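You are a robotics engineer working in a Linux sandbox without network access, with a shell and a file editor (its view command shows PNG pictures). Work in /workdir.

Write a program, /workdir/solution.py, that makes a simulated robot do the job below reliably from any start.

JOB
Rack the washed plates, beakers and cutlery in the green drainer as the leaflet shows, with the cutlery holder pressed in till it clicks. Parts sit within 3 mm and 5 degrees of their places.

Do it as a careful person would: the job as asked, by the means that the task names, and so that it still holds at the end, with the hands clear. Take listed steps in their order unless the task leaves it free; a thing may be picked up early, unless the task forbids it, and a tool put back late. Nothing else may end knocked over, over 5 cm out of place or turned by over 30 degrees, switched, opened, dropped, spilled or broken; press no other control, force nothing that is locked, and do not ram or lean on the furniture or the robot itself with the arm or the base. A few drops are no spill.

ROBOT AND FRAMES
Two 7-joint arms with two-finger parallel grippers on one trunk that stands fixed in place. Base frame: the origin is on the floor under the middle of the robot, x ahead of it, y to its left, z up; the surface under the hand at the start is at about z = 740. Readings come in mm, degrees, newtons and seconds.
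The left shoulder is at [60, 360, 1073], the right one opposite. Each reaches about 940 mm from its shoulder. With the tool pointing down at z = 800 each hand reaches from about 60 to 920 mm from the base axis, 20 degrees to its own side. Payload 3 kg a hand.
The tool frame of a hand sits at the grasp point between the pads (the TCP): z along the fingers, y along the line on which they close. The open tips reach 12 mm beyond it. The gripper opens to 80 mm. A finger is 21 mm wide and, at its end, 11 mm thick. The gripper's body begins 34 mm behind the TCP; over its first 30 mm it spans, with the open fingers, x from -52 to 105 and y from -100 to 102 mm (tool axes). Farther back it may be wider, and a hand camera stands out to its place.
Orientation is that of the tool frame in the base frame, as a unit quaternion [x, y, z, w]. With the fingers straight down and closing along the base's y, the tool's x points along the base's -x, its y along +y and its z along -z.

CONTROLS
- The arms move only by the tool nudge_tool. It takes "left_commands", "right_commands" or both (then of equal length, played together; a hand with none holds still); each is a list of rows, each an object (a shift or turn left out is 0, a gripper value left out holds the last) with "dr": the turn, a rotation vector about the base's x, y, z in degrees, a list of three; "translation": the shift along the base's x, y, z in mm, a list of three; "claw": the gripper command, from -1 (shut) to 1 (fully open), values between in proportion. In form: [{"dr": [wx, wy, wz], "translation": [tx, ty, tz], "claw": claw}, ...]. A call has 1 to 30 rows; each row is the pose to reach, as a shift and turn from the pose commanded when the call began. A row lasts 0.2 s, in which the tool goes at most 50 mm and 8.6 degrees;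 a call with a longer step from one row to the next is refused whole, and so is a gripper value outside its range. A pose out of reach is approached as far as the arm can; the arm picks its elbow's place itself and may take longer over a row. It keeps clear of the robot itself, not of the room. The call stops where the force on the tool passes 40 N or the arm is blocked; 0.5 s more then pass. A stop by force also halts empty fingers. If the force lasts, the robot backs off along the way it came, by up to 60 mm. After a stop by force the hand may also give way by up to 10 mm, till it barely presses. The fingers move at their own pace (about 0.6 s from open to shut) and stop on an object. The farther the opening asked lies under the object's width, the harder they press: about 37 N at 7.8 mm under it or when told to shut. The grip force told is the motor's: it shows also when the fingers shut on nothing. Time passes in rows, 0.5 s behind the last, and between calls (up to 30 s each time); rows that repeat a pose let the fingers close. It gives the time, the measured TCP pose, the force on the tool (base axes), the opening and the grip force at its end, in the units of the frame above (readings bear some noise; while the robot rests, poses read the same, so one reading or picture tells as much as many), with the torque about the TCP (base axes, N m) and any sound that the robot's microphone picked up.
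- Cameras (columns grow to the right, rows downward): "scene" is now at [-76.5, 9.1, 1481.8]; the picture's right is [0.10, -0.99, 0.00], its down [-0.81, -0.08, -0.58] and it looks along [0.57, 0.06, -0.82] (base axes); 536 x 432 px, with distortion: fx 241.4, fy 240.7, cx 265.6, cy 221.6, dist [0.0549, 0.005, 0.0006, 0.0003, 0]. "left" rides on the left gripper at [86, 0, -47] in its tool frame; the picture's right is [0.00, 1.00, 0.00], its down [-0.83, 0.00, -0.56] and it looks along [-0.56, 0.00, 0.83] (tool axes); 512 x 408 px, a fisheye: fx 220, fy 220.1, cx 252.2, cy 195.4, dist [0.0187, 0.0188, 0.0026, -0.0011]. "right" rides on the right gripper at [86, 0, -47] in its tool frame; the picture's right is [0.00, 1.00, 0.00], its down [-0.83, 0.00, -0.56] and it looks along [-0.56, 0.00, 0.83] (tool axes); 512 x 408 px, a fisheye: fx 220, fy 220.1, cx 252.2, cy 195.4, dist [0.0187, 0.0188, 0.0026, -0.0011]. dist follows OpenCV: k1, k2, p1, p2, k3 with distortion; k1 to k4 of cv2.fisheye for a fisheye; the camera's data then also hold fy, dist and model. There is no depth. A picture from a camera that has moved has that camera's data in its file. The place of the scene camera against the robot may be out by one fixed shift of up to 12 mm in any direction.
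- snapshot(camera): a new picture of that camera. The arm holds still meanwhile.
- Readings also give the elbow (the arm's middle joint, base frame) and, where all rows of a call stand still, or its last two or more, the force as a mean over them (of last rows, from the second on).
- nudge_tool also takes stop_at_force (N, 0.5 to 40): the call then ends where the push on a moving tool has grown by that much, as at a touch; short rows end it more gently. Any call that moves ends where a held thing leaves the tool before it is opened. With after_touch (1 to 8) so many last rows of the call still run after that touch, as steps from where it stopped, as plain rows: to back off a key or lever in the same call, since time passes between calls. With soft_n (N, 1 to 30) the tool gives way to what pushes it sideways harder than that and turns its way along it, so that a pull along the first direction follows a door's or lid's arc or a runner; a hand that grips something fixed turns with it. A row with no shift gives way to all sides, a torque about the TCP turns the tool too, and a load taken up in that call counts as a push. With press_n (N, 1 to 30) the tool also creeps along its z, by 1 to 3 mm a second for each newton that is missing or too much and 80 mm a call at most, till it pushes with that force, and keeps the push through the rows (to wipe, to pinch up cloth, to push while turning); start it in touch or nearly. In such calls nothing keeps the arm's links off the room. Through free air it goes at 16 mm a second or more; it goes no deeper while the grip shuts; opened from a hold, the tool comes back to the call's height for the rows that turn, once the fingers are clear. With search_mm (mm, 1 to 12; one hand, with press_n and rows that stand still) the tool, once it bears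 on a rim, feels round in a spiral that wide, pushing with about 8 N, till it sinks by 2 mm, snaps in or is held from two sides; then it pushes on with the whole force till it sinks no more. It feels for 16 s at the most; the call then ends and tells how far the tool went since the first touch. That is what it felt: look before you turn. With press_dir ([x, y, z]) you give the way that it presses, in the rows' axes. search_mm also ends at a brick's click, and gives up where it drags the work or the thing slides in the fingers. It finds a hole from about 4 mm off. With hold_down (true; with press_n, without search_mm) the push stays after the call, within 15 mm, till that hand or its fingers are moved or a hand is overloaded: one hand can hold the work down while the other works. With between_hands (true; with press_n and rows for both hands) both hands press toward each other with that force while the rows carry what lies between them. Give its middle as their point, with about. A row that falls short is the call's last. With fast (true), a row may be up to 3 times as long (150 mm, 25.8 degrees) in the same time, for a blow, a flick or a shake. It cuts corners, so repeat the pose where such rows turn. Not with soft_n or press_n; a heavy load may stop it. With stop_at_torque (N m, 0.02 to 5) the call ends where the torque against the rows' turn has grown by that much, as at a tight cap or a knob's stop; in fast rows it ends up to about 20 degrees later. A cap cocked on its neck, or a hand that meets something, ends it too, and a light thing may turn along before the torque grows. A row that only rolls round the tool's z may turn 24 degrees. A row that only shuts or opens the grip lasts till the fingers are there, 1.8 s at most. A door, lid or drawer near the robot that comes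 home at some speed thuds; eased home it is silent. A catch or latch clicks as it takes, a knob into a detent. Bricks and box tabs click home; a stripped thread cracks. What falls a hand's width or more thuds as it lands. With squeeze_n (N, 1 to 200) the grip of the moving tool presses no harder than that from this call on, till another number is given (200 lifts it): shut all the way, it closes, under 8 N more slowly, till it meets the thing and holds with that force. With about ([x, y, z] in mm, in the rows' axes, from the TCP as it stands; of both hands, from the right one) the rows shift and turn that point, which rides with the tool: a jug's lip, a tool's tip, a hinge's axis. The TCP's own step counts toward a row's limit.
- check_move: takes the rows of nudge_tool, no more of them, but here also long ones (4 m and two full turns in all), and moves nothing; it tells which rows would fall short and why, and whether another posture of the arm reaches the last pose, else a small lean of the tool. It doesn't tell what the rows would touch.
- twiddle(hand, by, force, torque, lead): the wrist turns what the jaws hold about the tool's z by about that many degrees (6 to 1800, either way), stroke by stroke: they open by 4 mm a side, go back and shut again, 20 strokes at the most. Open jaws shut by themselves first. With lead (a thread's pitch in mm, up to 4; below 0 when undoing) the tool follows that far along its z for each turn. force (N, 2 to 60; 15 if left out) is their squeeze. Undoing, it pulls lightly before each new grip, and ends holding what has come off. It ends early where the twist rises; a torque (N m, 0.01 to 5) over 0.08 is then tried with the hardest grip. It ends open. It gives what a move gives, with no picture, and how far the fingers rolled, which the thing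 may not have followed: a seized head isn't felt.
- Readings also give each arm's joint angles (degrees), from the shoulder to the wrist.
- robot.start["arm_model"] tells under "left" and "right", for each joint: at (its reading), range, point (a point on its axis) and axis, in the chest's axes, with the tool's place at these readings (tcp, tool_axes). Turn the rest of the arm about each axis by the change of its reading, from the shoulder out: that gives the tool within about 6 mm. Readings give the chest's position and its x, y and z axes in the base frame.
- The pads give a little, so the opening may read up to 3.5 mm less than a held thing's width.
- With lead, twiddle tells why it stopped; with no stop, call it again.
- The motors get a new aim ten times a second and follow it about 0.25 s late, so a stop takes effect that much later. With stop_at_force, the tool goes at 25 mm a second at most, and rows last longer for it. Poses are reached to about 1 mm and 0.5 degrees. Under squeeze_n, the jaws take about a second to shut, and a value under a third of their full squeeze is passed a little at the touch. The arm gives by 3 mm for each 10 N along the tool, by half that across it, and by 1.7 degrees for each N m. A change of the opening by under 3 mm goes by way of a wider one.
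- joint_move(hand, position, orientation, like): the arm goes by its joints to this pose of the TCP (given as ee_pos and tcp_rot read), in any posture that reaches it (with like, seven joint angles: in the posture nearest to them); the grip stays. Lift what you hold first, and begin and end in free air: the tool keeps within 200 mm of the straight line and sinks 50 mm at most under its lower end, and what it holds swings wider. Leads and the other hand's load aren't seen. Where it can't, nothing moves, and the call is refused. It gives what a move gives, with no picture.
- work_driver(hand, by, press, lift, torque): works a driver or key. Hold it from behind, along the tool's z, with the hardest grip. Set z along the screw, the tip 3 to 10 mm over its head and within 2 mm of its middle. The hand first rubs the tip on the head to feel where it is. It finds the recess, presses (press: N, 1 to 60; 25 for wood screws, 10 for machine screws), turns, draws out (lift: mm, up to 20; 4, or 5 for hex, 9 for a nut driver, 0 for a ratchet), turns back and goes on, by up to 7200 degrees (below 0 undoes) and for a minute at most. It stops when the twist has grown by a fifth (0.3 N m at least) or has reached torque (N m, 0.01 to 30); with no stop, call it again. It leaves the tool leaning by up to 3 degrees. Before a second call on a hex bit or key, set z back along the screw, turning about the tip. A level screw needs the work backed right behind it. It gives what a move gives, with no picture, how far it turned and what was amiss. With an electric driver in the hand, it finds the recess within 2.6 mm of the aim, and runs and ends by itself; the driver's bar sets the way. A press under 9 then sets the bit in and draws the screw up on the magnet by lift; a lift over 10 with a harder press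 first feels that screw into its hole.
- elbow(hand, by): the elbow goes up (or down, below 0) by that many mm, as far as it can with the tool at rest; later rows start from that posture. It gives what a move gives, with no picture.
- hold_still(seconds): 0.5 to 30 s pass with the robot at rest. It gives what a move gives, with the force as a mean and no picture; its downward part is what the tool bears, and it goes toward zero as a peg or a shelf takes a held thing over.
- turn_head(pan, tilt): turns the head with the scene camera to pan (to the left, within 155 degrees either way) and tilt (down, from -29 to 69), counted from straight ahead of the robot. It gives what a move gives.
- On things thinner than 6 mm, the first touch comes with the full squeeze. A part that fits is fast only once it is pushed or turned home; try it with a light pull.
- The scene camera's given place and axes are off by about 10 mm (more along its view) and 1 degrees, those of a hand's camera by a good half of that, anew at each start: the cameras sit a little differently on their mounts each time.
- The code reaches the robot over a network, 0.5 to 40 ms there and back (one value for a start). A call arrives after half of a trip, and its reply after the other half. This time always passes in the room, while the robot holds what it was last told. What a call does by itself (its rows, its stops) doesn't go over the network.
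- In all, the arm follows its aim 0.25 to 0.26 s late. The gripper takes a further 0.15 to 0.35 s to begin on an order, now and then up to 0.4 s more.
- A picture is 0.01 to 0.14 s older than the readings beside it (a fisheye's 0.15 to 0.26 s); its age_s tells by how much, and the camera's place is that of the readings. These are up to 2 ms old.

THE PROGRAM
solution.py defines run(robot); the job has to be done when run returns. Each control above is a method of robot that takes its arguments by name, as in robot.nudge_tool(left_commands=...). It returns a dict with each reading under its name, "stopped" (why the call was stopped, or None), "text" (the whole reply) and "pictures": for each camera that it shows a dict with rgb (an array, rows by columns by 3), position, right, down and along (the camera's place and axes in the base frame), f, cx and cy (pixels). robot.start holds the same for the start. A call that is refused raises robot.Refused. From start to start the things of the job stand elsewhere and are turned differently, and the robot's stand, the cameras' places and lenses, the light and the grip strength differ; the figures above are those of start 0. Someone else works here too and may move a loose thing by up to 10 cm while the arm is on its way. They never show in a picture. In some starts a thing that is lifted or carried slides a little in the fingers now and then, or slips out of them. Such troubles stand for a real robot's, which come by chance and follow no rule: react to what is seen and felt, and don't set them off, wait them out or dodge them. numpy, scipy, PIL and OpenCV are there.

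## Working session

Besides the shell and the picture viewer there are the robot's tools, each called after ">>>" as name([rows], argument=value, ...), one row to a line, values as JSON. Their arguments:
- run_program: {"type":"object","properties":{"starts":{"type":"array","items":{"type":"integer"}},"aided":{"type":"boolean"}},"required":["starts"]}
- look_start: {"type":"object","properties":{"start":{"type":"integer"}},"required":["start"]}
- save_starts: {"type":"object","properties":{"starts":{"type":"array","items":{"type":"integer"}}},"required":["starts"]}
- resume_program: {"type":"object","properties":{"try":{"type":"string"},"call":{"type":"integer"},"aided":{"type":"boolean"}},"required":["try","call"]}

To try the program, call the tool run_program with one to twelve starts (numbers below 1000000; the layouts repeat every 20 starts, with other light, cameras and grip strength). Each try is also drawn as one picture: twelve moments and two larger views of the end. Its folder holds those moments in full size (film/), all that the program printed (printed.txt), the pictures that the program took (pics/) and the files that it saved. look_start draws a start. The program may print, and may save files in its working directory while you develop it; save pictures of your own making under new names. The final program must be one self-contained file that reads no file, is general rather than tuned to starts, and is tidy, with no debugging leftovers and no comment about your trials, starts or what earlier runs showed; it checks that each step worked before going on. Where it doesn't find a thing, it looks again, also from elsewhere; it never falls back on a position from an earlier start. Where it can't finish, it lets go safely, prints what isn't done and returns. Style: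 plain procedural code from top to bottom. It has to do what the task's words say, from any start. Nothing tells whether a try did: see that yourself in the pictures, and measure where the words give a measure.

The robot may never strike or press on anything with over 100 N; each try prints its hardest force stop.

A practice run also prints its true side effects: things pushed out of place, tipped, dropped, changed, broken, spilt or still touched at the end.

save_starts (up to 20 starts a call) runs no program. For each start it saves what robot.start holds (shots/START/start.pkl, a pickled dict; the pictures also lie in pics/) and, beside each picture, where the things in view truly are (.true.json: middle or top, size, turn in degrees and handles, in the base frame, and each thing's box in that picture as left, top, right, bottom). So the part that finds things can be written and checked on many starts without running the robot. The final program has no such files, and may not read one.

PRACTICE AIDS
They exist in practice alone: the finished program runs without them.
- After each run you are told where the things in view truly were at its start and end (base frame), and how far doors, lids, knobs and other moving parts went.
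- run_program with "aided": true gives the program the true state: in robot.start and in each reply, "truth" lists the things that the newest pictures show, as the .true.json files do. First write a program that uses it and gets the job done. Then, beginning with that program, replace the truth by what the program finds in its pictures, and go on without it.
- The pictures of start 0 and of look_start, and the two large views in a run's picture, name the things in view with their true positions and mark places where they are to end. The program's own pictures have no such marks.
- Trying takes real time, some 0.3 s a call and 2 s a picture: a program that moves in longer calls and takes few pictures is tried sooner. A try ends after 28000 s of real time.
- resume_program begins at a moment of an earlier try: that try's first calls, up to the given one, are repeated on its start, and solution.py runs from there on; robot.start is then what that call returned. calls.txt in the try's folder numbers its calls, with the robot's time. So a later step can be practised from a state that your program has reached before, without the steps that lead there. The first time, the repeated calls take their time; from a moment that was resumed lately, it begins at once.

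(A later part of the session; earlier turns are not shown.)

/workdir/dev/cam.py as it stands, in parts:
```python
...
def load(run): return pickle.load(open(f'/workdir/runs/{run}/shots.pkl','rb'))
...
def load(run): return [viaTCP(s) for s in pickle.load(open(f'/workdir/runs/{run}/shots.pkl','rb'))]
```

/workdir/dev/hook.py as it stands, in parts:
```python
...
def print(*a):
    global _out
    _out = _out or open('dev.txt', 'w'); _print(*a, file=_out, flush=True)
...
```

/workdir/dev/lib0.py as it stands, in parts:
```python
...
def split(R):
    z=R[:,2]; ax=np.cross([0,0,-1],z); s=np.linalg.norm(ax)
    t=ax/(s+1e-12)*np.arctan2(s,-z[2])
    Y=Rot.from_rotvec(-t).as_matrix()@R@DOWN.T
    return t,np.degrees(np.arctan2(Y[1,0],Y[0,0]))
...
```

```bash
cd /workdir && for r in runs/02[2-5]_start1{00,19,20,39,28,30,08} runs/034_start1{68,70,79}; do [ -f $r/dev.txt ] && { echo $r; sed -n '/== ladle/,$p' $r/dev.txt | grep -v -E "xx ref|not shown|bowl|==" | cut -c1-150 | awk '{k=$0; sub(/^ *>> [0-9]+/,"",k); if(!(k in s)){s[k]=1; print}}' | head -12; }; done
```

```text
runs/022_start100
runs/024_start100
   >> 272 nudge_tool left hand out of reach, approached as far as the arm can: row 1 (row 1: joint 5, 6 at its end (1 is at the sho
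ladle: nudge_tool was refused: row 1 steps farther than a row can; nothing moved
far spoon: nudge_tool was refused: row 1 steps farther than a row can; nothing moved
near spoon: nudge_tool was refused: row 1 steps farther than a row can; nothing moved
runs/025_start100
   ?? check 341 left hand would fall short: row 8, 9, 10, 11, 12, 13, 14, 15, 16, 17, 18, 19, 20, 21, 22, 23, 24, 25 (row 8: the arm would meet the ot
   ?? check 342 left hand would fall short: row 8, 9, 10, 11, 12, 13, 14, 15, 16, 17, 18, 19, 20, 21, 22, 23, 24, 25 (row 8: the arm would meet the ot
   grasp right at [ 269.7 -271.9  772.2] tilt 90/-90 tool [28.  0. 90.] cost 0 comfort 8 25.9s
ladle: it is no longer where it was
   ?? check 351 left hand would fall short: row 8, 9, 10, 11, 12, 13, 14, 15, 16, 17, 18, 19, 20, 21, 22, 23, 24, 25 (row 8: joint 1 at its end (1 is 
   ?? check 352 left hand would fall short: row 8, 9, 10, 11, 12, 13, 14, 15, 16, 17, 18, 19, 20, 21, 22, 23, 24, 25 (row 8: joint 1 at its end (1 is 
   grasp right at [ 270.2 -272.   772.2] tilt 90/-90 tool [28.   0.1 90.1] cost 0 comfort 8 11.8s
   >> 356 nudge_tool right hand out of reach, approached as far as the arm can: row 2 (row 2: joint 4 at its end (1 is at the shoul
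   >> 357 nudge_tool right hand out of reach, approached as far as the arm can: row 1 (row 1: joint 4 at its end (1 is at the shoul
ladle: the right hand fell short of its pose
   ?? check 368 left hand would fall short: row 8, 9, 10, 11, 12, 13, 14, 15, 16, 17, 18, 19, 20, 21, 22, 23, 24, 25 (row 8: the arm would meet the ot
   ?? check 369 left hand would fall short: row 8, 9, 10, 11, 12, 13, 14, 15, 16, 17, 18, 19, 20, 21, 22, 23, 24, 25 (row 8: the arm would meet the ot
runs/022_start119
runs/023_start119
runs/024_start119
   grasp right at [ 269.5 -271.8  770.8] tilt 90/-90 tool [28.  0. 90.] cost 0 comfort 9 0.1s
   >> 289 nudge_tool right hand out of reach, approached as far as the arm can: row 2 (row 2: joint 4 at its end (1 is at the shoul
   >> 290 nudge_tool right hand out of reach, approached as far as the arm can: row 1 (row 1: joint 4 at its end (1 is at the shoul
ladle: the right hand fell short of its pose
   grasp right at [ 269.8 -272.1  770.8] tilt 90/-90 tool [28.  -0.1 89.8] cost 0 comfort 9 0.1s
   grasp right at [ 269.5 -271.6  770.8] tilt 90/-90 tool [28.  0. 90.] cost 0 comfort 9 0.1s
   grasp right at [ 269.5 -272.1  770.8] tilt 90/-90 tool [28.  0. 90.] cost 0 comfort 9 0.1s
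   grasp right at [ 270.  -272.2  770.8] tilt 90/-90 tool [28.  -0.1 89.7] cost 0 comfort 9 0.1s
   grasp right at [ 269.6 -271.3  770.8] tilt 90/-90 tool [28.   0.  90.1] cost 0 comfort 9 0.1s
   grasp right at [ 269.6 -272.1  770.8] tilt 90/-90 tool [28.  -0.  89.9] cost 0 comfort 9 0.1s
   grasp right at [ 269.6 -272.4  770.8] tilt 90/-90 tool [28.  -0.2 89.7] cost 0 comfort 9 0.1s
   grasp right at [ 269.7 -271.2  770.8] tilt 90/-90 tool [28.   0.  90.1] cost 0 comfort 9 0.1s
runs/025_start119
   ?? check 518 left hand would fall short: row 8, 9, 10, 11, 12, 13, 14, 15, 16, 17, 18, 19, 20, 21, 22, 23, 24, 25 (row 8: the arm would meet the ot
   ?? check 519 left hand would fall short: row 8, 9, 10, 11, 12, 13, 14, 15, 16, 17, 18, 19, 20, 21, 22, 23, 24, 25 (row 8: the arm would meet the ot
   grasp right at [ 269.2 -272.2  770.7] tilt 90/-90 tool [28.   0.1 90.3] cost 0 comfort 9 17.4s
   >> 523 nudge_tool right hand out of reach, approached as far as the arm can: row 2 (row 2: joint 4 at its end (1 is at the shoul
   >> 524 nudge_tool right hand out of reach, approached as far as the arm can: row 1 (row 1: joint 4 at its end (1 is at the shoul
ladle: the right hand fell short of its pose
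   ?? check 537 left hand would fall short: row 7, 8, 9, 10, 11, 12, 13, 14, 15, 16, 17, 18, 19, 20, 21, 22, 23, 24, 25 (row 7: the arm would meet the
   ?? check 538 left hand would fall short: row 7, 8, 9, 10, 11, 12, 13, 14, 15, 16, 17, 18, 19, 20, 21, 22, 23, 24, 25 (row 7: the arm would meet the
   grasp right at [ 268.9 -271.5  770.7] tilt 90/-90 tool [28.  0. 90.] cost 0 comfort 9 20.2s
ladle: it is no longer where it was
   ?? check 547 left hand would fall short: row 8, 9, 10, 11, 12, 13, 14, 15, 16, 17, 18, 19, 20, 21, 22, 23, 24, 25 (row 8: the arm would meet the ot
   ?? check 548 left hand would fall short: row 8, 9, 10, 11, 12, 13, 14, 15, 16, 17, 18, 19, 20, 21, 22, 23, 24, 25 (row 8: the arm would meet the ot
runs/025_start128
   grasp right at [ 269.8 -171.8  771.6] tilt 90/-90 tool [28.   0.2 90.4] cost 0 comfort 0 2.4s
ladle: the hand met something
   grasp right at [ 269.6 -172.8  771.5] tilt 90/-89 tool [28.   0.3 90.5] cost 0 comfort 1 1.8s
Everything is racked.
runs/025_start130
   ?? check 470 left hand would fall short: row 8, 9, 10, 11, 12, 13, 14, 15, 16, 17, 18, 19, 20, 21, 22, 23, 24, 25 (row 8: the arm would meet the ot
   ?? check 471 left hand would fall short: row 8, 9, 10, 11, 12, 13, 14, 15, 16, 17, 18, 19, 20, 21, 22, 23, 24, 25 (row 8: the arm would meet the ot
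   ?? check 472 left hand would fall short: row 8, 9, 10, 11, 12, 13, 14, 15, 16, 17, 18, 19, 20, 21, 22, 23, 24, 25 (row 8: joint 1, 7 at its end (1 
   ?? check 473 left hand would fall short: row 8, 9, 10, 11, 12, 13, 14, 15, 16, 17, 18, 19, 20, 21, 22, 23, 24, 25 (row 8: the arm would meet the ot
   ?? check 474 left hand would fall short: row 8, 9, 10, 11, 12, 13, 14, 15, 16, 17, 18, 19, 20, 21, 22, 23, 24, 25 (row 8: joint 1, 7 at its end (1 
   ?? check 475 left hand would fall short: row 8, 9, 10, 11, 12, 13, 14, 15, 16, 17, 18, 19, 20, 21, 22, 23, 24, 25 (row 8: the arm would meet the ot
   ?? check 476 left hand would fall short: row 8, 9, 10, 11, 12, 13, 14, 15, 16, 17, 18, 19, 20, 21, 22, 23, 24, 25 (row 8: joint 1, 7 at its end (1 
   grasp right at [ 269.7 -221.9  772. ] tilt 90/-90 tool [28.   0.1 90.3] cost 0 comfort 19 36.7s
   >> 480 nudge_tool right hand out of reach, approached as far as the arm can: row 2 (row 2: joint 4 at its end (1 is at the shoul
   >> 481 nudge_tool right hand out of reach, approached as far as the arm can: row 1 (row 1: joint 4 at its end (1 is at the shoul
ladle: the right hand fell short of its pose
right hand: the right hand fell short of its pose
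runs/024_start108
   grasp left at [ 269.9 -171.8  772.6] tilt 90/-90 tool [  28.    -0.2 -270.3] cost 0 comfort 23 0.1s
   hand: shift [ 3.2 -0.  -5.9] turn 1.3 w 5.9 err [ 0.1 12.3  6.7] tilt 11.7/11
runs/034_start168
   grasp left at [ 270.3 -172.   772.2] tilt 90/-90 q [  71.   49.    2.   87.  -10.   71. -192.] cost 0 comfort 33 0.1s
   >> 435 nudge_tool left hand out of reach, approached as far as the arm can: row 7 (row 7: the arm would meet the other arm; shor
   >> 437 nudge_tool left hand out of reach, approached as far as the arm can: row 2 (row 2: the arm would meet the other arm; shor
   >> 438 nudge_tool left hand out of reach, approached as far as the arm can: row 1 (row 1: the arm would meet the other arm; shor
ladle: the left hand fell short of its pose
left hand: the left hand fell short of its pose
   grasp right at [ 269.5 -172.   772.2] tilt 90/-90 q [  21.    9.   12.  167.  118.   24. -174.] cost 0 comfort 38 0.1s
ladle: it is no longer where it was
   grasp left at [ 270.1 -172.   772.2] tilt 90/-90 q [  71.   49.    2.   87.  -10.   71. -192.] cost 0 comfort 33 0.1s
   >> 477 nudge_tool left hand out of reach, approached as far as the arm can: row 6 (row 6: the arm would meet the other arm; shor
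   >> 483 nudge_tool left hand out of reach, approached as far as the arm can: row 5 (row 5: the arm would meet the other arm; shor
   grasp right at [ 269.8 -172.   772.1] tilt 90/-90 q [  35.   10.    6.  165.  119.   16. -168.] cost 16 comfort 48 0.1s
runs/034_start170
   grasp left at [ 270.  -222.3  771.6] tilt 90/-90 q [  71.   55.    3.   76.   -9.   72. -192.] cost 8 comfort 33 0.1s
   >> 446 nudge_tool left hand out of reach, approached as far as the arm can: row 7 (row 7: the arm would meet the other arm; shor
   >> 447 nudge_tool left hand out of reach, approached as far as the arm can: row 1 (row 1: the arm would meet the other arm; shor
ladle: the left hand fell short of its pose
   grasp left at [ 270.4 -222.   771.6] tilt 90/-90 q [  71.   55.    3.   76.  -10.   72. -192.] cost 8 comfort 33 0.1s
   grasp right at [ 269.6 -222.5  771.6] tilt 90/-90 q [  25.    8.    1.  170.  111.   23. -174.] cost 8 comfort 21 0.1s
   ?? check 486 right hand would fall short: row 1 (row 1: the arm would meet the robot's body; short by 6.0 mm and 0.0 degrees; another posture of th
ladle: the right arm cannot go on from there
   grasp left at [ 269.9 -222.   771.6] tilt 90/-90 q [  71.   55.    3.   76.   -9.   72. -192.] cost 8 comfort 33 0.1s
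   grasp right at [ 270.4 -221.7  771.6] tilt 90/-90 q [  37.    8.   -6.  169.  112.   20. -171.] cost 16 comfort 25 0.1s
Everything is racked.
runs/034_start179
   grasp left at [ 270.2 -271.7  772.8] tilt 90/-90 q [  76.   63.   -3.   62.   -3.   75. -195.] cost 16 comfort 24 0.1s
   >> 497 nudge_tool left hand out of reach, approached as far as the arm can: row 8 (row 8: the arm would meet the other arm; shor
   >> 498 nudge_tool the left forearm leant on something, up to 29 N
   >> 498 nudge_tool row 2 (right hand): the arm was blocked (upper arm on the other arm)
ladle: stopped in row 2 (right hand): the arm was blocked (upper arm on the other arm); the commanded pose is now the measured one
   >> 499 joint_move the left forearm leant on something, up to 8 N
   grasp left at [ 269.9 -271.8  772.8] tilt 90/-90 q [  76.   63.   -3.   62.   -3.   75. -195.] cost 16 comfort 24 0.1s
   >> 515 nudge_tool left hand out of reach, approached as far as the arm can: row 6 (row 6: the arm would meet the other arm; shor
   >> 516 nudge_tool left hand out of reach, approached as far as the arm can: row 4 (row 4: the arm would meet the other arm; shor
   >> 517 nudge_tool left hand out of reach, approached as far as the arm can: row 1 (row 1: the arm would meet the other arm; shor
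   >> 518 nudge_tool left hand out of reach, approached as far as the arm can: row 3 (row 3: the arm would meet the other arm; shor
ladle: the left hand fell short of its pose
```

```bash
cd /workdir && sed -n '1,32p' runs/034_start177/dev.txt | grep -v "not shown" | cut -c1-165; echo; sed -n '1,14p' runs/034_start171/dev.txt | cut -c1-165;  sed -n '/== ladle/,$p' runs/034_start171/dev.txt | grep -v "not shown" | cut -c1-120; head -1 runs/034_start170/dev.txt; sed -n '/== purple/,/== far/p' runs/034_start170/dev.txt | grep -v -E "not shown|xx" | cut -c1-150
```

```text
drainer [504.4  25.  750.1] -0.67 [array([-2.3, -2.3, -2.1]), array([-0.3,  2.7,  1.7])] leaflet [771.2 100.8]
== first lime plate call 36 t 47
   grasp left at [594.4 295.  762.3] tilt 0/-64 q [  2.  35.  -0. 121.  -0.  25. -36.] cost 25 comfort 149 0.4s
   hand: shift [ 0.8 -0.7  2.6] turn 1.0 w 4.5 err [ 0.5  1.9 -2.7] tilt 86.3/86
== blue plate call 67 t 95
   grasp left at [594.7 474.7 762.8] tilt 0/-2 q [-22.  30.   3. 130.  23.  20.  -9.] cost 0 comfort 144 0.3s
   hand: shift [2.1 0.  2.4] turn 4.1 w 4.0 err [-1.2  2.1 -2.4] tilt 87.0/85
blue plate: it does not go down
   hand: shift [-0.1  1.   0.7] turn 0.9 w 3.7 err [-0.5  2.7 -2.9] tilt 88.1/86
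blue plate: it does not go down
   hand: shift [ 0.6  0.4 -0.6] turn 0.7 w 3.8 err [-1.2  2.8 -2.4] tilt 87.8/86
blue plate: it does not go down
== blue plate call 122 t 172
blue plate: there is no way to take it
== blue plate call 127 t 178
   grasp left at [576.  502.  762.2] tilt 0/16 q [-22.  37.   1. 114.  10.  38. -54.] cost 0 comfort 148 0.4s
   hand: shift [-0.1  2.4  2.3] turn 4.2 w 4.8 err [-0.7  2.8 -1.1] tilt 90.0/87
== second lime plate call 160 t 224
   grasp left at [402.8 283.4 762.2] tilt 1/72 q [ 58.  18. -19. 166.  38.  -5. -42.] cost 15 comfort 44 0.5s
   >> 177 nudge_tool row 8 (left hand): the force on the tool passed its limit at 40 N 
second lime plate: stopped in row 8 (left hand): the force on the tool passed its limit at 40 N (the readings are from after the stop); the commanded pose is now the
== second lime plate call 185 t 261
   grasp left at [375.6 263.9 760.9] tilt 2/-80 q [  4.  15.   6. 159.  33.  11. -48.] cost 0 comfort 80 0.5s
   hand: shift [-0.8 -0.5  2.7] turn 0.7 w 4.2 err [-0.6  1.4 -3.1] tilt 86.8/86
== pink plate call 221 t 311
   grasp left at [398.9 509.9 761.9] tilt 1/1 q [-38.  19.   6. 150.  20.  18. -51.] cost 0 comfort 133 0.3s
   hand: shift [0.8 0.7 0.3] turn 1.3 w 4.4 err [-1.5  0.1  0.8] tilt 88.5/87
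== purple beaker call 265 t 373
   grasp right at [ 640.2 -385.7  791. ] tilt 0/-46 q [ -5.  28.   2. 120.  -2.  32. -33.] cost 0 comfort 147 0.5s
   hand: shift [-0.1  0.3 -0.2] turn 0.9 w 47.7 err [-0.6  0.5 -1.5] tilt 1.2/1
== yellow beaker call 295 t 414
yellow beaker: there is no way to take it

drainer [504.8  24.8 750.2] 0.07 [array([-3.1,  0.4, -5.8]), array([ 0.1,  1.7, -2.5])] leaflet [758.5 108.8]
== first lime plate call 36 t 49
   grasp left at [646.4 319.7 762.1] tilt 1/111 q [ -2.  43.   1. 102.  12.  43. -54.] cost 0 comfort 140 0.3s
   hand: shift [ -0.4 -16.  -12.5] turn 14.7 w 8.4 err [ 0.4  1.  -8.1] tilt 72.2/73
first lime plate: it does not go down
   hand: shift [-0.9 -2.6 -3.8] turn 3.0 w 7.2 err [ 1.   2.8 -9.5] tilt 84.0/85
== blue plate call 78 t 112
   grasp left at [589.1 512.3 762. ] tilt 0/-4 q [-24.  37.   1. 113.  13.  36. -45.] cost 0 comfort 148 0.3s
   hand: shift [ -0.1 -16.5 -11.3] turn 14.6 w 8.0 err [ 1.2  0.  -9.5] tilt 72.4/73
blue plate: it does not go down
   hand: shift [-1.1  0.7 -0.3] turn 0.4 w 8.0 err [ 2.2  3.6 -8.4] tilt 86.6/87
== second lime plate call 124 t 178
   grasp left at [382.6 304.6 762.2] tilt 1/-27 q [  1.  15.  -1. 164.  -0.   1. -12.] cost 25 comfort 52 0.5s
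   hand: shift [0.4 4.5 3.8] turn 3.9 w 2.9 err [-1.2  1.8  0.1] tilt 90.8/90
== ladle call 419 t 600
   grasp right at [ 370.  -271.6  771.2] tilt 90/-90 q [ -15.   14.   21.  159.   78.   23. -162.] cost 0 comfort 74 0.1
   bowl 0.49 [ 0.1 -0.4] tilt 10.5/11
   bowl 0.31 [ 0.2 -0.7] tilt 10.4/11
ladle: it has slid in the fingers
== ladle call 458 t 665
   grasp right at [ 370.5 -272.7  771.1] tilt 90/-90 q [ -14.   14.   20.  159.   78.   24. -162.] cost 0 comfort 75 0.1
   bowl 0.15 [-0.1 -0.7] tilt 10.6/14
ladle: it has slid in the fingers
== ladle call 492 t 722
   grasp right at [ 371.1 -271.9  771.2] tilt 90/-90 q [ -13.   14.   19.  159.   79.   24. -162.] cost 0 comfort 75 0.1
   bowl 0.63 [-0.5 -3.6] tilt 10.4/14
ladle: it has slid in the fingers
== ladle call 525 t 779
   grasp right at [ 371.  -263.2  771.2] tilt 90/-91 q [ -13.   14.   20.  159.   81.   23. -162.] cost 0 comfort 70 0.1
   bowl 0.52 [ 0.2 -3.4] tilt 10.0/13
ladle: it has slid in the fingers
== ladle call 559 t 836
   grasp right at [ 373.5 -263.2  771.2] tilt 90/-91 q [  -6.   14.   14.  159.   81.   25. -162.] cost 0 comfort 74 0.1
   bowl 0.49 [ 0.  -0.7] tilt 10.6/11
   bowl 0.44 [-0.1 -0.7] tilt 10.5/11
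Everything is racked.
drainer [405.   74.8 750.6] 0.34 [array([-0.1,  1.5, -1.7]), array([-8.3, -3.3,  5.4])] leaflet [608.5 130. ]
== purple beaker call 196 t 292
   grasp right at [ 560.2 -369.5  787. ] tilt 13/-91 q [  -4.   20.    1.  135.   27.   29. -111.] cost 0 comfort 149 0.6s
   hand: shift [-0.1 -0.2  1.2] turn 0.7 w 47.2 err [-0.1  0.1 -1.1] tilt 0.5/0
== yellow beaker call 229 t 339
   grasp right at [ 628.9 -155.5  781.6] tilt 0/-119 q [ 19.  32.   0. 115.  -0.  33. -36.] cost 0 comfort 149 0.8s
   hand: shift [ 0.2 -0.5  0.2] turn 0.6 w 47.2 err [ 0.7 -0.2 -0. ] tilt 0.8/0
== orange beaker call 258 t 378
   grasp right at [ 398.2 -373.7  786.7] tilt 12/-90 q [ -17.    3.   15.  163.   39.   18. -126.] cost 0 comfort 57 0.6s
   hand: shift [-0.2 -0.2  0.4] turn 0.6 w 47.4 err [-0.  -0.6 -0.1] tilt 0.4/0
== cutlery holder call 302 t 438
   grasp right at [ 517.5 -174.7  788.5] tilt 0/83 q [ 23.  19.  -0. 138.  -1.  23. -51.] cost 0 comfort 150 0.1s
   hand: shift [ 0.3 -0.7 -0.2] turn 1.3 w 31.3 err [-0.  -0.1  1.1] tilt 1.5/2
   >> 330 nudge_tool the right tool went since the first touch: [-3.1, 1.3, -3.6]
   >> 330 nudge_tool row 5 (right hand): it sank and bears again, or is held from two sides
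cutlery holder: it did not click
   hand: shift [-0.9 -0.1 -0.5] turn 1.0 w 31.3 err [ 0.4 -0.3  0.8] tilt 1.3/3
   >> 339 nudge_tool the right tool went since the first touch: [0.8, 0.8, -5.7]
   >> 339 nudge_tool heard: snap
   >> 339 nudge_tool row 5 (right hand): it sank and bears again, or is held from two sides
== far spoon call 354 t 524
```

```bash
cd /workdir && cat > dev/tr.py <<'E'
"""tr.py RUN hand calls kind : tool pose, force and the nearest true part"""
import sys,glob,pickle,numpy as np
from scipy.spatial.transform import Rotation as R
np.set_printoptions(precision=1,suppress=True,linewidth=190)
L=pickle.load(open(glob.glob(f'/workdir/runs/{sys.argv[1]}*/log.pkl')[0],'rb')); h=sys.argv[2]
for i in eval('np.r_['+sys.argv[3]+']'):
    l=L[i-1]; r=l['rd']; z=R.from_quat(r[h+'_tcp_rot']).as_matrix()[:,2]; p=np.array(r[h+'_ee_pos'])
    t=min([t for t in l['truth'] or [] if sys.argv[4] in t['name']],key=lambda t:np.linalg.norm(t['centre']-p),default=None)
    print(i,'<'.join(l['where'].split('<')[1:3])[-22:],p,f"lean{np.degrees(np.arccos(-z[2])):.1f} F",np.array(r[h+'_force']),'w',r[h+'_grip_width'],'*'*bool(r.get('stopped')),t and (np.int32(t['centre']),t['tilt']))
E
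python dev/tr.py 034_start170 right 215:226 beaker;  python dev/tr.py 034_start170 right 281:291 beaker; python dev/tr.py 034_start177 left 89:97,172:180 plate
```

```text
215 change_posture<travel [ 561.6 -377.7  944.9] lean13.0 F [ 0.9 -0.1  0.3] w 47.2  (array([ 562, -370,  912], dtype=int32), 13)
216 change_posture<travel [ 405.2   25.5 1025.2] lean0.3 F [-0.3 -0.5  0.3] w 47.2  (array([405,  26, 992], dtype=int32), 1)
217 follow<change_posture [404.6  24.4 939.6] lean0.4 F [-1.   0.6 -0.5] w 47.2  (array([405,  24, 906], dtype=int32), 0)
218 bring_over<put [404.6  24.4 939.6] lean0.4 F [-1.   0.6 -0.5] w 47.2  (array([405,  24, 906], dtype=int32), 0)
219 snap<measure_in_hand [404.6  24.4 939.6] lean0.4 F [-1.   0.6 -0.5] w 47.2  (array([405,  24, 906], dtype=int32), 0)
220 follow<put [405.   26.1 912.2] lean0.9 F [-0.6 -0.2 -0.7] w 47.2  (array([405,  26, 879], dtype=int32), 1)
221 follow<settle [405.   25.  911.9] lean0.9 F [ 0.4  1.2 -0.5] w 47.2  (array([405,  25, 879], dtype=int32), 0)
222 follow<put [405.7  25.1 853.3] lean0.8 F [-0.4 -0.8  0.2] w 47.2  (array([406,  25, 820], dtype=int32), 0)
223 follow<put [405.6  25.6 844.8] lean0.9 F [ 0.3 -0.1 -0.2] w 47.2 * (array([406,  25, 811], dtype=int32), 1)
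224 set_opening<let_go [405.6  25.6 844.8] lean0.9 F [-0.4  0.1 -0.3] w 52.5  (array([405,  25, 811], dtype=int32), 0)
225 follow<draw_back [405.   25.5 909.2] lean0.7 F [-0.4  0.   0.3] w 52.5  (array([405,  25, 811], dtype=int32), 0)
281 snap<measure_in_hand [332.1  23.4 939.8] lean0.3 F [-0.1  0.9 -0.4] w 47.4  (array([333,  25, 906], dtype=int32), 0)
282 follow<put [331.1  23.  910.7] lean0.4 F [ 0.   0.2 -0.2] w 47.4  (array([332,  25, 877], dtype=int32), 0)
283 follow<settle [332.   23.2 912.4] lean0.8 F [ 0.  -1.4 -0.4] w 47.4  (array([333,  25, 879], dtype=int32), 1)
284 follow<settle [330.9  23.  911.3] lean0.8 F [ 0.2 -0.5 -0.7] w 47.4  (array([332,  25, 878], dtype=int32), 1)
285 follow<put [331.2  23.4 851.8] lean0.7 F [-0.8  1.2 -0.9] w 47.4  (array([332,  25, 818], dtype=int32), 1)
286 follow<put [331.3  23.6 844.5] lean0.7 F [-0.5 -0.1 -0.5] w 47.4 * (array([332,  25, 811], dtype=int32), 1)
287 set_opening<let_go [331.3  23.6 844.5] lean0.7 F [-0.7 -0.6  0.3] w 52.4  (array([332,  26, 811], dtype=int32), 0)
288 follow<draw_back [332.   23.  910.3] lean0.7 F [ 0.2 -0.1  0.4] w 52.4  (array([332,  26, 811], dtype=int32), 0)
289 change_posture<travel [331.7  23.9 922.6] lean0.7 F [0.6 0.4 1.1] w 52.4  (array([332,  26, 811], dtype=int32), 0)
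290 change_posture<travel [329.   19.6 969.5] lean16.2 F [-0.4 -0.2 -0.6] w 52.4  (array([332,  26, 811], dtype=int32), 0)
89 follow<put [507.3 125.9 988.3] lean17.9 F [ 0.2 -0.1 -0.4] w 4.0  (array([507, 128, 927], dtype=int32), 85)
90 follow<settle [507.2 124.7 987.2] lean17.9 F [-0.4  0.1 -0.2] w 4.0  (array([507, 127, 926], dtype=int32), 85)
91 follow<settle [507.1 124.7 987.2] lean17.9 F [ 0.6  0.6 -0.4] w 4.0  (array([507, 127, 926], dtype=int32), 85)
92 follow<settle [506.6 125.9 987.4] lean17.9 F [-0.2  0.1 -1. ] w 4.0  (array([506, 128, 926], dtype=int32), 85)
93 follow<put [507.7 121.3 932.9] lean18.6 F [ 0.5  1.9 -0.7] w 4.2 * (array([507, 127, 871], dtype=int32), 88)
94 follow<recover [ 506.4  121.5 1013.9] lean18.3 F [ 0.4 -0.1  0. ] w 3.8  (array([506, 125, 952], dtype=int32), 87)
95 change_posture<travel [ 506.   121.7 1088.6] lean18.3 F [-0.7 -0.4 -1.1] w 3.7  (array([ 506,  126, 1027], dtype=int32), 87)
96 change_posture<travel [ 507.4  121.6 1088.8] lean17.8 F [-0.4 -0.7 -1.1] w 3.7  (array([ 507,  125, 1027], dtype=int32), 86)
172 follow<reach_in [360.5 239.1 771. ] lean9.9 F [0.7 0.3 0.1] w 44.2  (array([403, 283, 763], dtype=int32), 0)
173 follow<reach_in [361.3 239.4 767.9] lean10.2 F [-0.3  0.   1.6] w 44.2 * (array([403, 283, 763], dtype=int32), 0)
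174 follow<reach_in [362.3 238.6 767.9] lean10.3 F [-1.1 -0.7  0.6] w 44.2  (array([403, 283, 763], dtype=int32), 0)
175 set_opening<take [362.4 238.3 770. ] lean10.9 F [-1.9 -0.6  5.3] w 26.1  (array([403, 282, 763], dtype=int32), 1)
176 follow<swing_up [366.  243.2 802. ] lean10.5 F [1.8 1.6 3.5] w 18.5  (array([405, 284, 775], dtype=int32), 19)
177 follow<swing_up [385.3 261.8 860.9] lean11.6 F [1.6 1.9 4.4] w 5.0 * (array([405, 283, 805], dtype=int32), 55)
178 follow<recover [384.1 261.8 938.8] lean10.5 F [ 0.7  0.8 -0.6] w 4.6  (array([402, 280, 881], dtype=int32), 59)
179 change_posture<travel [384.  261.5 979.8] lean10.6 F [ 0.3 -0.3  0. ] w 4.6  (array([402, 280, 922], dtype=int32), 59)
```

```bash
cd /workdir && cat dev/mv.py; python - <<'E'
import pickle,numpy as np
for run,y0,x0 in (('034_start170',25,405),('034_start160',-25,405),('034_start178',25,455),('034_start177',-25,505)):
    L=pickle.load(open(f'/workdir/runs/{run}/log.pkl','rb')); last=None; print(run); lastD=None
    for i,l in enumerate(L):
        B=sorted([(int(t['centre'][0]-x0),int(t['centre'][1]-y0)) for t in l['truth'] or [] if t['name']=='beaker' and abs(t['centre'][2]-811)<1.5 and abs(t['centre'][1]-y0)<8])
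        D=[tuple(t['centre']) for t in l['truth'] or [] if t['name']=='dish drainer']
        if B and B!=last and len(B)>=len(last or []): print('  ',i+1,l['tag'],'<'.join(l['where'].split('<')[1:4]),B,D); last=B
E
```

```text
"""when racked things moved"""
import sys,glob,pickle,numpy as np
for d in sorted(sum((glob.glob(f'/workdir/runs/{a}*') for a in sys.argv[2:]),[])):
    L=pickle.load(open(d+'/log.pkl','rb')); D=np.array([t for l in L for t in l['truth'] or [] if t['name']=='dish drainer'][-1]['centre']); D[2]=750
    for i in range(1,len(L)):
        if not L[i-1]['truth']: continue
        for t in L[i]['truth']:
            if sys.argv[1] not in t['name']: continue
            p=t['centre']-D
            if abs(p[0])>120 or abs(p[1])>190 or p[2]>110: continue
            o=min([o for o in L[i-1]['truth'] if o['name']==t['name']],key=lambda o:np.linalg.norm(o['centre']-D-p)); q=o['centre']-D
            mine=L[i]['tag'] and sys.argv[1] in L[i]['tag'] and any(L[i]['held'].values()) and abs(p[2]-q[2])>1.5
            if not mine and (np.abs(p-q).max()>1.5 or abs(o['tilt']-t['tilt'])>1.5): print(d[-3:],i+1,L[i]['tag'],'<'.join(L[i]['where'].split('<')[1:4]),q,o['tilt'],'>',p,t['tilt'])
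034_start170
   223 purple beaker follow<put<attempt [(1, 0)] [(405.0, 75.0, 794.0)]
   224 purple beaker set_opening<let_go<put [(0, 0)] [(405.0, 75.0, 794.0)]
   252 yellow beaker follow<put<attempt [(0, 0), (73, 0)] [(405.0, 75.0, 794.0)]
   253 yellow beaker set_opening<let_go<put [(0, 0), (73, 1)] [(405.0, 75.0, 794.0)]
   286 orange beaker follow<put<attempt [(-73, 0), (0, 0), (73, 1)] [(405.0, 75.0, 794.0)]
   287 orange beaker set_opening<let_go<put [(-73, 1), (0, 0), (73, 1)] [(405.0, 75.0, 794.0)]
   330 cutlery holder put<attempt<rack [(-74, 0), (0, 0), (72, 0)] [(405.0, 75.0, 794.0)]
   331 cutlery holder follow<recover<attempt [(-74, 2), (0, 1), (72, 2)] [(405.0, 74.0, 794.0)]
   339 cutlery holder put<attempt<rack [(-73, 2), (0, 1), (72, 2)] [(405.0, 74.0, 794.0)]
034_start160
   206 purple beaker follow<put<attempt [(0, 0)] [(405.0, 25.0, 794.0)]
   207 purple beaker set_opening<let_go<put [(0, 1)] [(405.0, 25.0, 794.0)]
   237 yellow beaker follow<put<attempt [(0, 1), (72, 1)] [(405.0, 25.0, 794.0)]
   238 yellow beaker set_opening<let_go<put [(0, 1), (73, 2)] [(405.0, 25.0, 794.0)]
   270 orange beaker follow<put<attempt [(-73, 0), (0, 1), (73, 2)] [(405.0, 25.0, 794.0)]
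034_start178
   201 purple beaker follow<put<attempt [(0, 1)] [(455.0, 75.0, 794.0)]
   263 yellow beaker follow<put<attempt [(0, 1), (73, 0)] [(455.0, 75.0, 794.0)]
   264 yellow beaker set_opening<let_go<put [(0, 1), (72, 1)] [(455.0, 75.0, 794.0)]
   293 orange beaker follow<put<attempt [(-73, 0), (0, 1), (72, 1)] [(455.0, 75.0, 794.0)]
   294 orange beaker set_opening<let_go<put [(-74, -2), (0, 1), (72, 1)] [(455.0, 75.0, 794.0)]
034_start177
   289 purple beaker follow<put<attempt [(-1, 0)] [(505.0, 25.0, 794.0)]
   290 purple beaker set_opening<let_go<put [(-1, 1)] [(505.0, 25.0, 794.0)]
   336 orange beaker follow<put<attempt [(-75, 1), (-1, 1)] [(505.0, 25.0, 794.0)]
   337 orange beaker set_opening<let_go<put [(-75, 0), (-1, 1)] [(505.0, 25.0, 794.0)]
   434 yellow beaker follow<put<attempt [(-75, 0), (-1, 1), (72, -1)] [(505.0, 25.0, 794.0)]
   435 yellow beaker set_opening<let_go<put [(-75, 0), (-1, 1), (72, 0)] [(505.0, 25.0, 794.0)]
```

```bash
cd /workdir && grep -h -A2 "went since" runs/03[04]*/dev.txt | grep -E "went since|snap|click" | sed 's/.*first touch: //; s/.*heard: //' | tr '\n' ' '; echo; python dev/tr.py 034_start170 right 326:343 holder; grep -n -B4 -A5 "did not click" runs/034_start168/dev.txt | cut -c1-120; grep -n "press_n" dev/t*.py | head
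```

```text
[-1.9, 0.3, -8.1] cutlery holder: it did not click [1.1, 0.0, -6.0] snap [2.5, 0.6, -5.1] snap [-1.6, -0.3, -11.0] snap [2.5, -1.4, -5.7] snap [0.3, 1.1, -10.0] snap [2.4, -0.3, -9.7] snap [-1.8, 0.0, -5.1] snap [2.9, 0.1, -5.4] snap [1.0, 0.1, -5.7] snap [0.6, -0.3, -6.0] snap [-1.3, -0.3, -7.7] cutlery holder: it did not click [1.3, 1.1, -4.5] snap [-3.1, 1.3, -3.6] cutlery holder: it did not click [0.8, 0.8, -5.7] snap [1.5, -1.1, -7.8] snap [-0.8, 0.7, -7.9] snap [-0.2, 0.6, -6.5] snap [1.5, 0.0, -8.0] snap [0.2, -0.5, -6.3] snap 
326 follow<settle [406.  -57.4 856.1] lean1.4 F [-0.4 -1.  -0.1] w 31.3  (array([406, -57, 826], dtype=int32), 2)
327 follow<settle [407.3 -57.4 857.6] lean1.1 F [ 0.   0.2 -0.2] w 31.3  (array([407, -57, 828], dtype=int32), 1)
328 follow<settle [406.1 -57.7 856.6] lean1.7 F [ 0.4 -0.4 -0.8] w 31.3  (array([406, -57, 827], dtype=int32), 2)
329 follow<put [405.6 -57.8 843.6] lean1.4 F [ 0.9  0.4 -1.6] w 31.3 * (array([405, -57, 814], dtype=int32), 2)
330 put<attempt [402.4 -56.7 839.4] lean2.3 F [ 1.6 -0.7 -3.7] w 31.3 * (array([403, -57, 810], dtype=int32), 2)
331 follow<recover [401.5 -55.3 920.7] lean2.3 F [ 0.   0.7 -0.1] w 31.3  (array([402, -56, 891], dtype=int32), 3)
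332 change_posture<travel [401.2 -55.7 949. ] lean2.4 F [ 0.3  1.4 -0.5] w 31.3  (array([401, -56, 920], dtype=int32), 3)
333 change_posture<travel [405.8 -57.3 948.6] lean1.5 F [-0.6 -0.9  0.3] w 31.3  (array([406, -57, 919], dtype=int32), 2)
334 follow<change_posture [406.8 -56.6 877.1] lean1.3 F [ 0.1  0.2 -0.1] w 31.3  (array([407, -56, 848], dtype=int32), 3)
335 bring_over<put [406.8 -56.6 877.1] lean1.3 F [ 0.1  0.2 -0.1] w 31.3  (array([407, -56, 848], dtype=int32), 3)
336 snap<measure_in_hand [406.8 -56.6 877.1] lean1.3 F [ 0.1  0.2 -0.1] w 31.3  (array([407, -56, 848], dtype=int32), 3)
337 follow<put [405.4 -57.7 856.9] lean1.2 F [ 0.   0.2 -0.5] w 31.3  (array([405, -58, 828], dtype=int32), 1)
338 follow<put [405.5 -57.6 842.9] lean1.2 F [-0.2 -0.2  0.4] w 31.3 * (array([405, -57, 814], dtype=int32), 2)
339 put<attempt [404.9 -56.7 836. ] lean2.5 F [-0.5 -0.6  0.8] w 31.3 * (array([404, -57, 808], dtype=int32), 1)
340 set_opening<let_go [404.9 -56.7 836. ] lean2.5 F [-0.5  0.   0.2] w 42.3  (array([404, -57, 808], dtype=int32), 1)
341 follow<draw_back [406.7 -55.8 901. ] lean2.5 F [0.  0.2 0.2] w 42.3  (array([404, -57, 808], dtype=int32), 1)
342 change_posture<travel [401.9 -63.1 965.4] lean16.1 F [ 0.4 -0.2 -0.4] w 42.3  (array([404, -57, 808], dtype=int32), 1)
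28-   grasp right at [ 586.7 -344.4  779.3] tilt 1/15 q [  1.  24.   1. 131.  -1.  26.   6.] cost 0 comfort 149 0.1s
29-   hand: shift [-0.1  0.6  0.3] turn 1.3 w 31.2 err [-0.1  0.6  1.7] tilt 1.3/1
30-   >> 316 nudge_tool the right tool went since the first touch: [-1.3, -0.3, -7.7]
31-   >> 316 nudge_tool row 5 (right hand): it sank and bears again, or is held from two sides
32:cutlery holder: it did not click
33-   hand: shift [-0.6 -0.2 -4.7] turn 0.7 w 31.3 err [0.2 0.6 0.4] tilt 1.1/3
34-   >> 327 nudge_tool the right tool went since the first touch: [1.3, 1.1, -4.5]
35-   >> 327 nudge_tool heard: snap
36-   >> 327 nudge_tool row 5 (right hand): it sank and bears again, or is held from two sides
37-   -- not shown in place: pink plate 48
dev/t7.py:11:    r=note(robot.nudge_tool(right_commands=[{}]*5,press_n=25,search_mm=5)); st(h,'press'); shot(h,'pressed'); print(tr('cutlery holder'))
```

```bash
cd /workdir && grep -n -B3 -A2 "ladle: the hand met" runs/034_start17[78]/dev.txt | cut -c1-150; python - <<'E'
import pickle,numpy as np
for run in ('034_start178','034_start177'):
    L=pickle.load(open(f'/workdir/runs/{run}/log.pkl','rb'))
    for i,l in enumerate(L):
        if l['tag']=='ladle' and 'recover' in l['where'] and 'recover' not in L[i-1]['where']:
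            for j in range(i-3,i): r=L[j]['rd']; print(run,j+1,L[j]['where'][:45],r['right_ee_pos'],r['right_force'],np.round(r['right_joint angles']),str(r['stopped'])[:150])
E
```

```text
runs/034_start177/dev.txt-76-   bowl 0.49 [0.1 0.2] tilt 10.2/10
runs/034_start177/dev.txt-77-== ladle call 616 t 929
runs/034_start177/dev.txt-78-   grasp right at [ 369.6 -271.8  771.1] tilt 90/-91 q [ -18.   14.   24.  159.   79.   23. -162.] cost 0 comfort 71 0.1s
runs/034_start177/dev.txt:79:ladle: the hand met something
runs/034_start177/dev.txt-80-== ladle call 631 t 954
runs/034_start177/dev.txt-81-   grasp right at [ 369.9 -272.3  771.1] tilt 90/-90 q [ -17.   14.   22.  159.   78.   23. -162.] cost 0 comfort 73 0.1s
--
runs/034_start178/dev.txt-50-   bowl 0.68 [ 0.2 -0.1] tilt 10.7/11
runs/034_start178/dev.txt-51-== ladle call 428 t 650
runs/034_start178/dev.txt-52-   grasp right at [ 320.  -221.8  771.7] tilt 90/-90 q [  35.   11.  -15.  164.   99.   29. -168.] cost 0 comfort 52 0.1s
runs/034_start178/dev.txt:53:ladle: the hand met something
runs/034_start178/dev.txt-54-== ladle call 444 t 677
runs/034_start178/dev.txt-55-   grasp right at [ 319.5 -223.   771.7] tilt 90/-90 q [  38.   11.  -18.  164.   99.   30. -168.] cost 0 comfort 51 0.1s
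034_start178 440 send<follow<settle<reach_in<take<rack<rack<at [320.8, -270.4, 796.4] [0.4, 1.3, -0.3] [ -45.    6.   60.  168.   86.   22. -160.] None
034_start178 441 send<follow<settle<reach_in<take<rack<rack<at [319.7, -269.4, 797.3] [0.0, -0.3, 1.2] [ -45.    5.   60.  168.   86.   22. -160.] None
034_start178 442 send<follow<reach_in<take<rack<rack<attempt<d [319.9, -260.5, 777.8] [-0.1, 0.5, -0.4] [ -45.   18.   60.  165.   93.   12. -170.] stopped in row 6 (right hand): the force on the tool changed by as much as was asked; the commanded pose now lies on the row's line, as far along as t
034_start177 627 send<follow<reach_in<take<rack<rack<attempt<d [368.5, -320.1, 796.2] [-0.2, 0.7, 0.0] [   3.    6.    0.  162.   74.   29. -157.] None
034_start177 628 send<follow<settle<reach_in<take<rack<rack<at [369.6, -319.9, 796.3] [-0.5, 0.2, -0.4] [   3.    7.    0.  162.   72.   29. -156.] None
034_start177 629 send<follow<reach_in<take<rack<rack<attempt<d [368.8, -314.2, 785.5] [1.0, 0.5, -0.2] [   3.    9.    1.  161.   76.   28. -159.] stopped in row 5 (right hand): the force on the tool changed by as much as was asked; the commanded pose now lies on the row's line, as far along as t
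```

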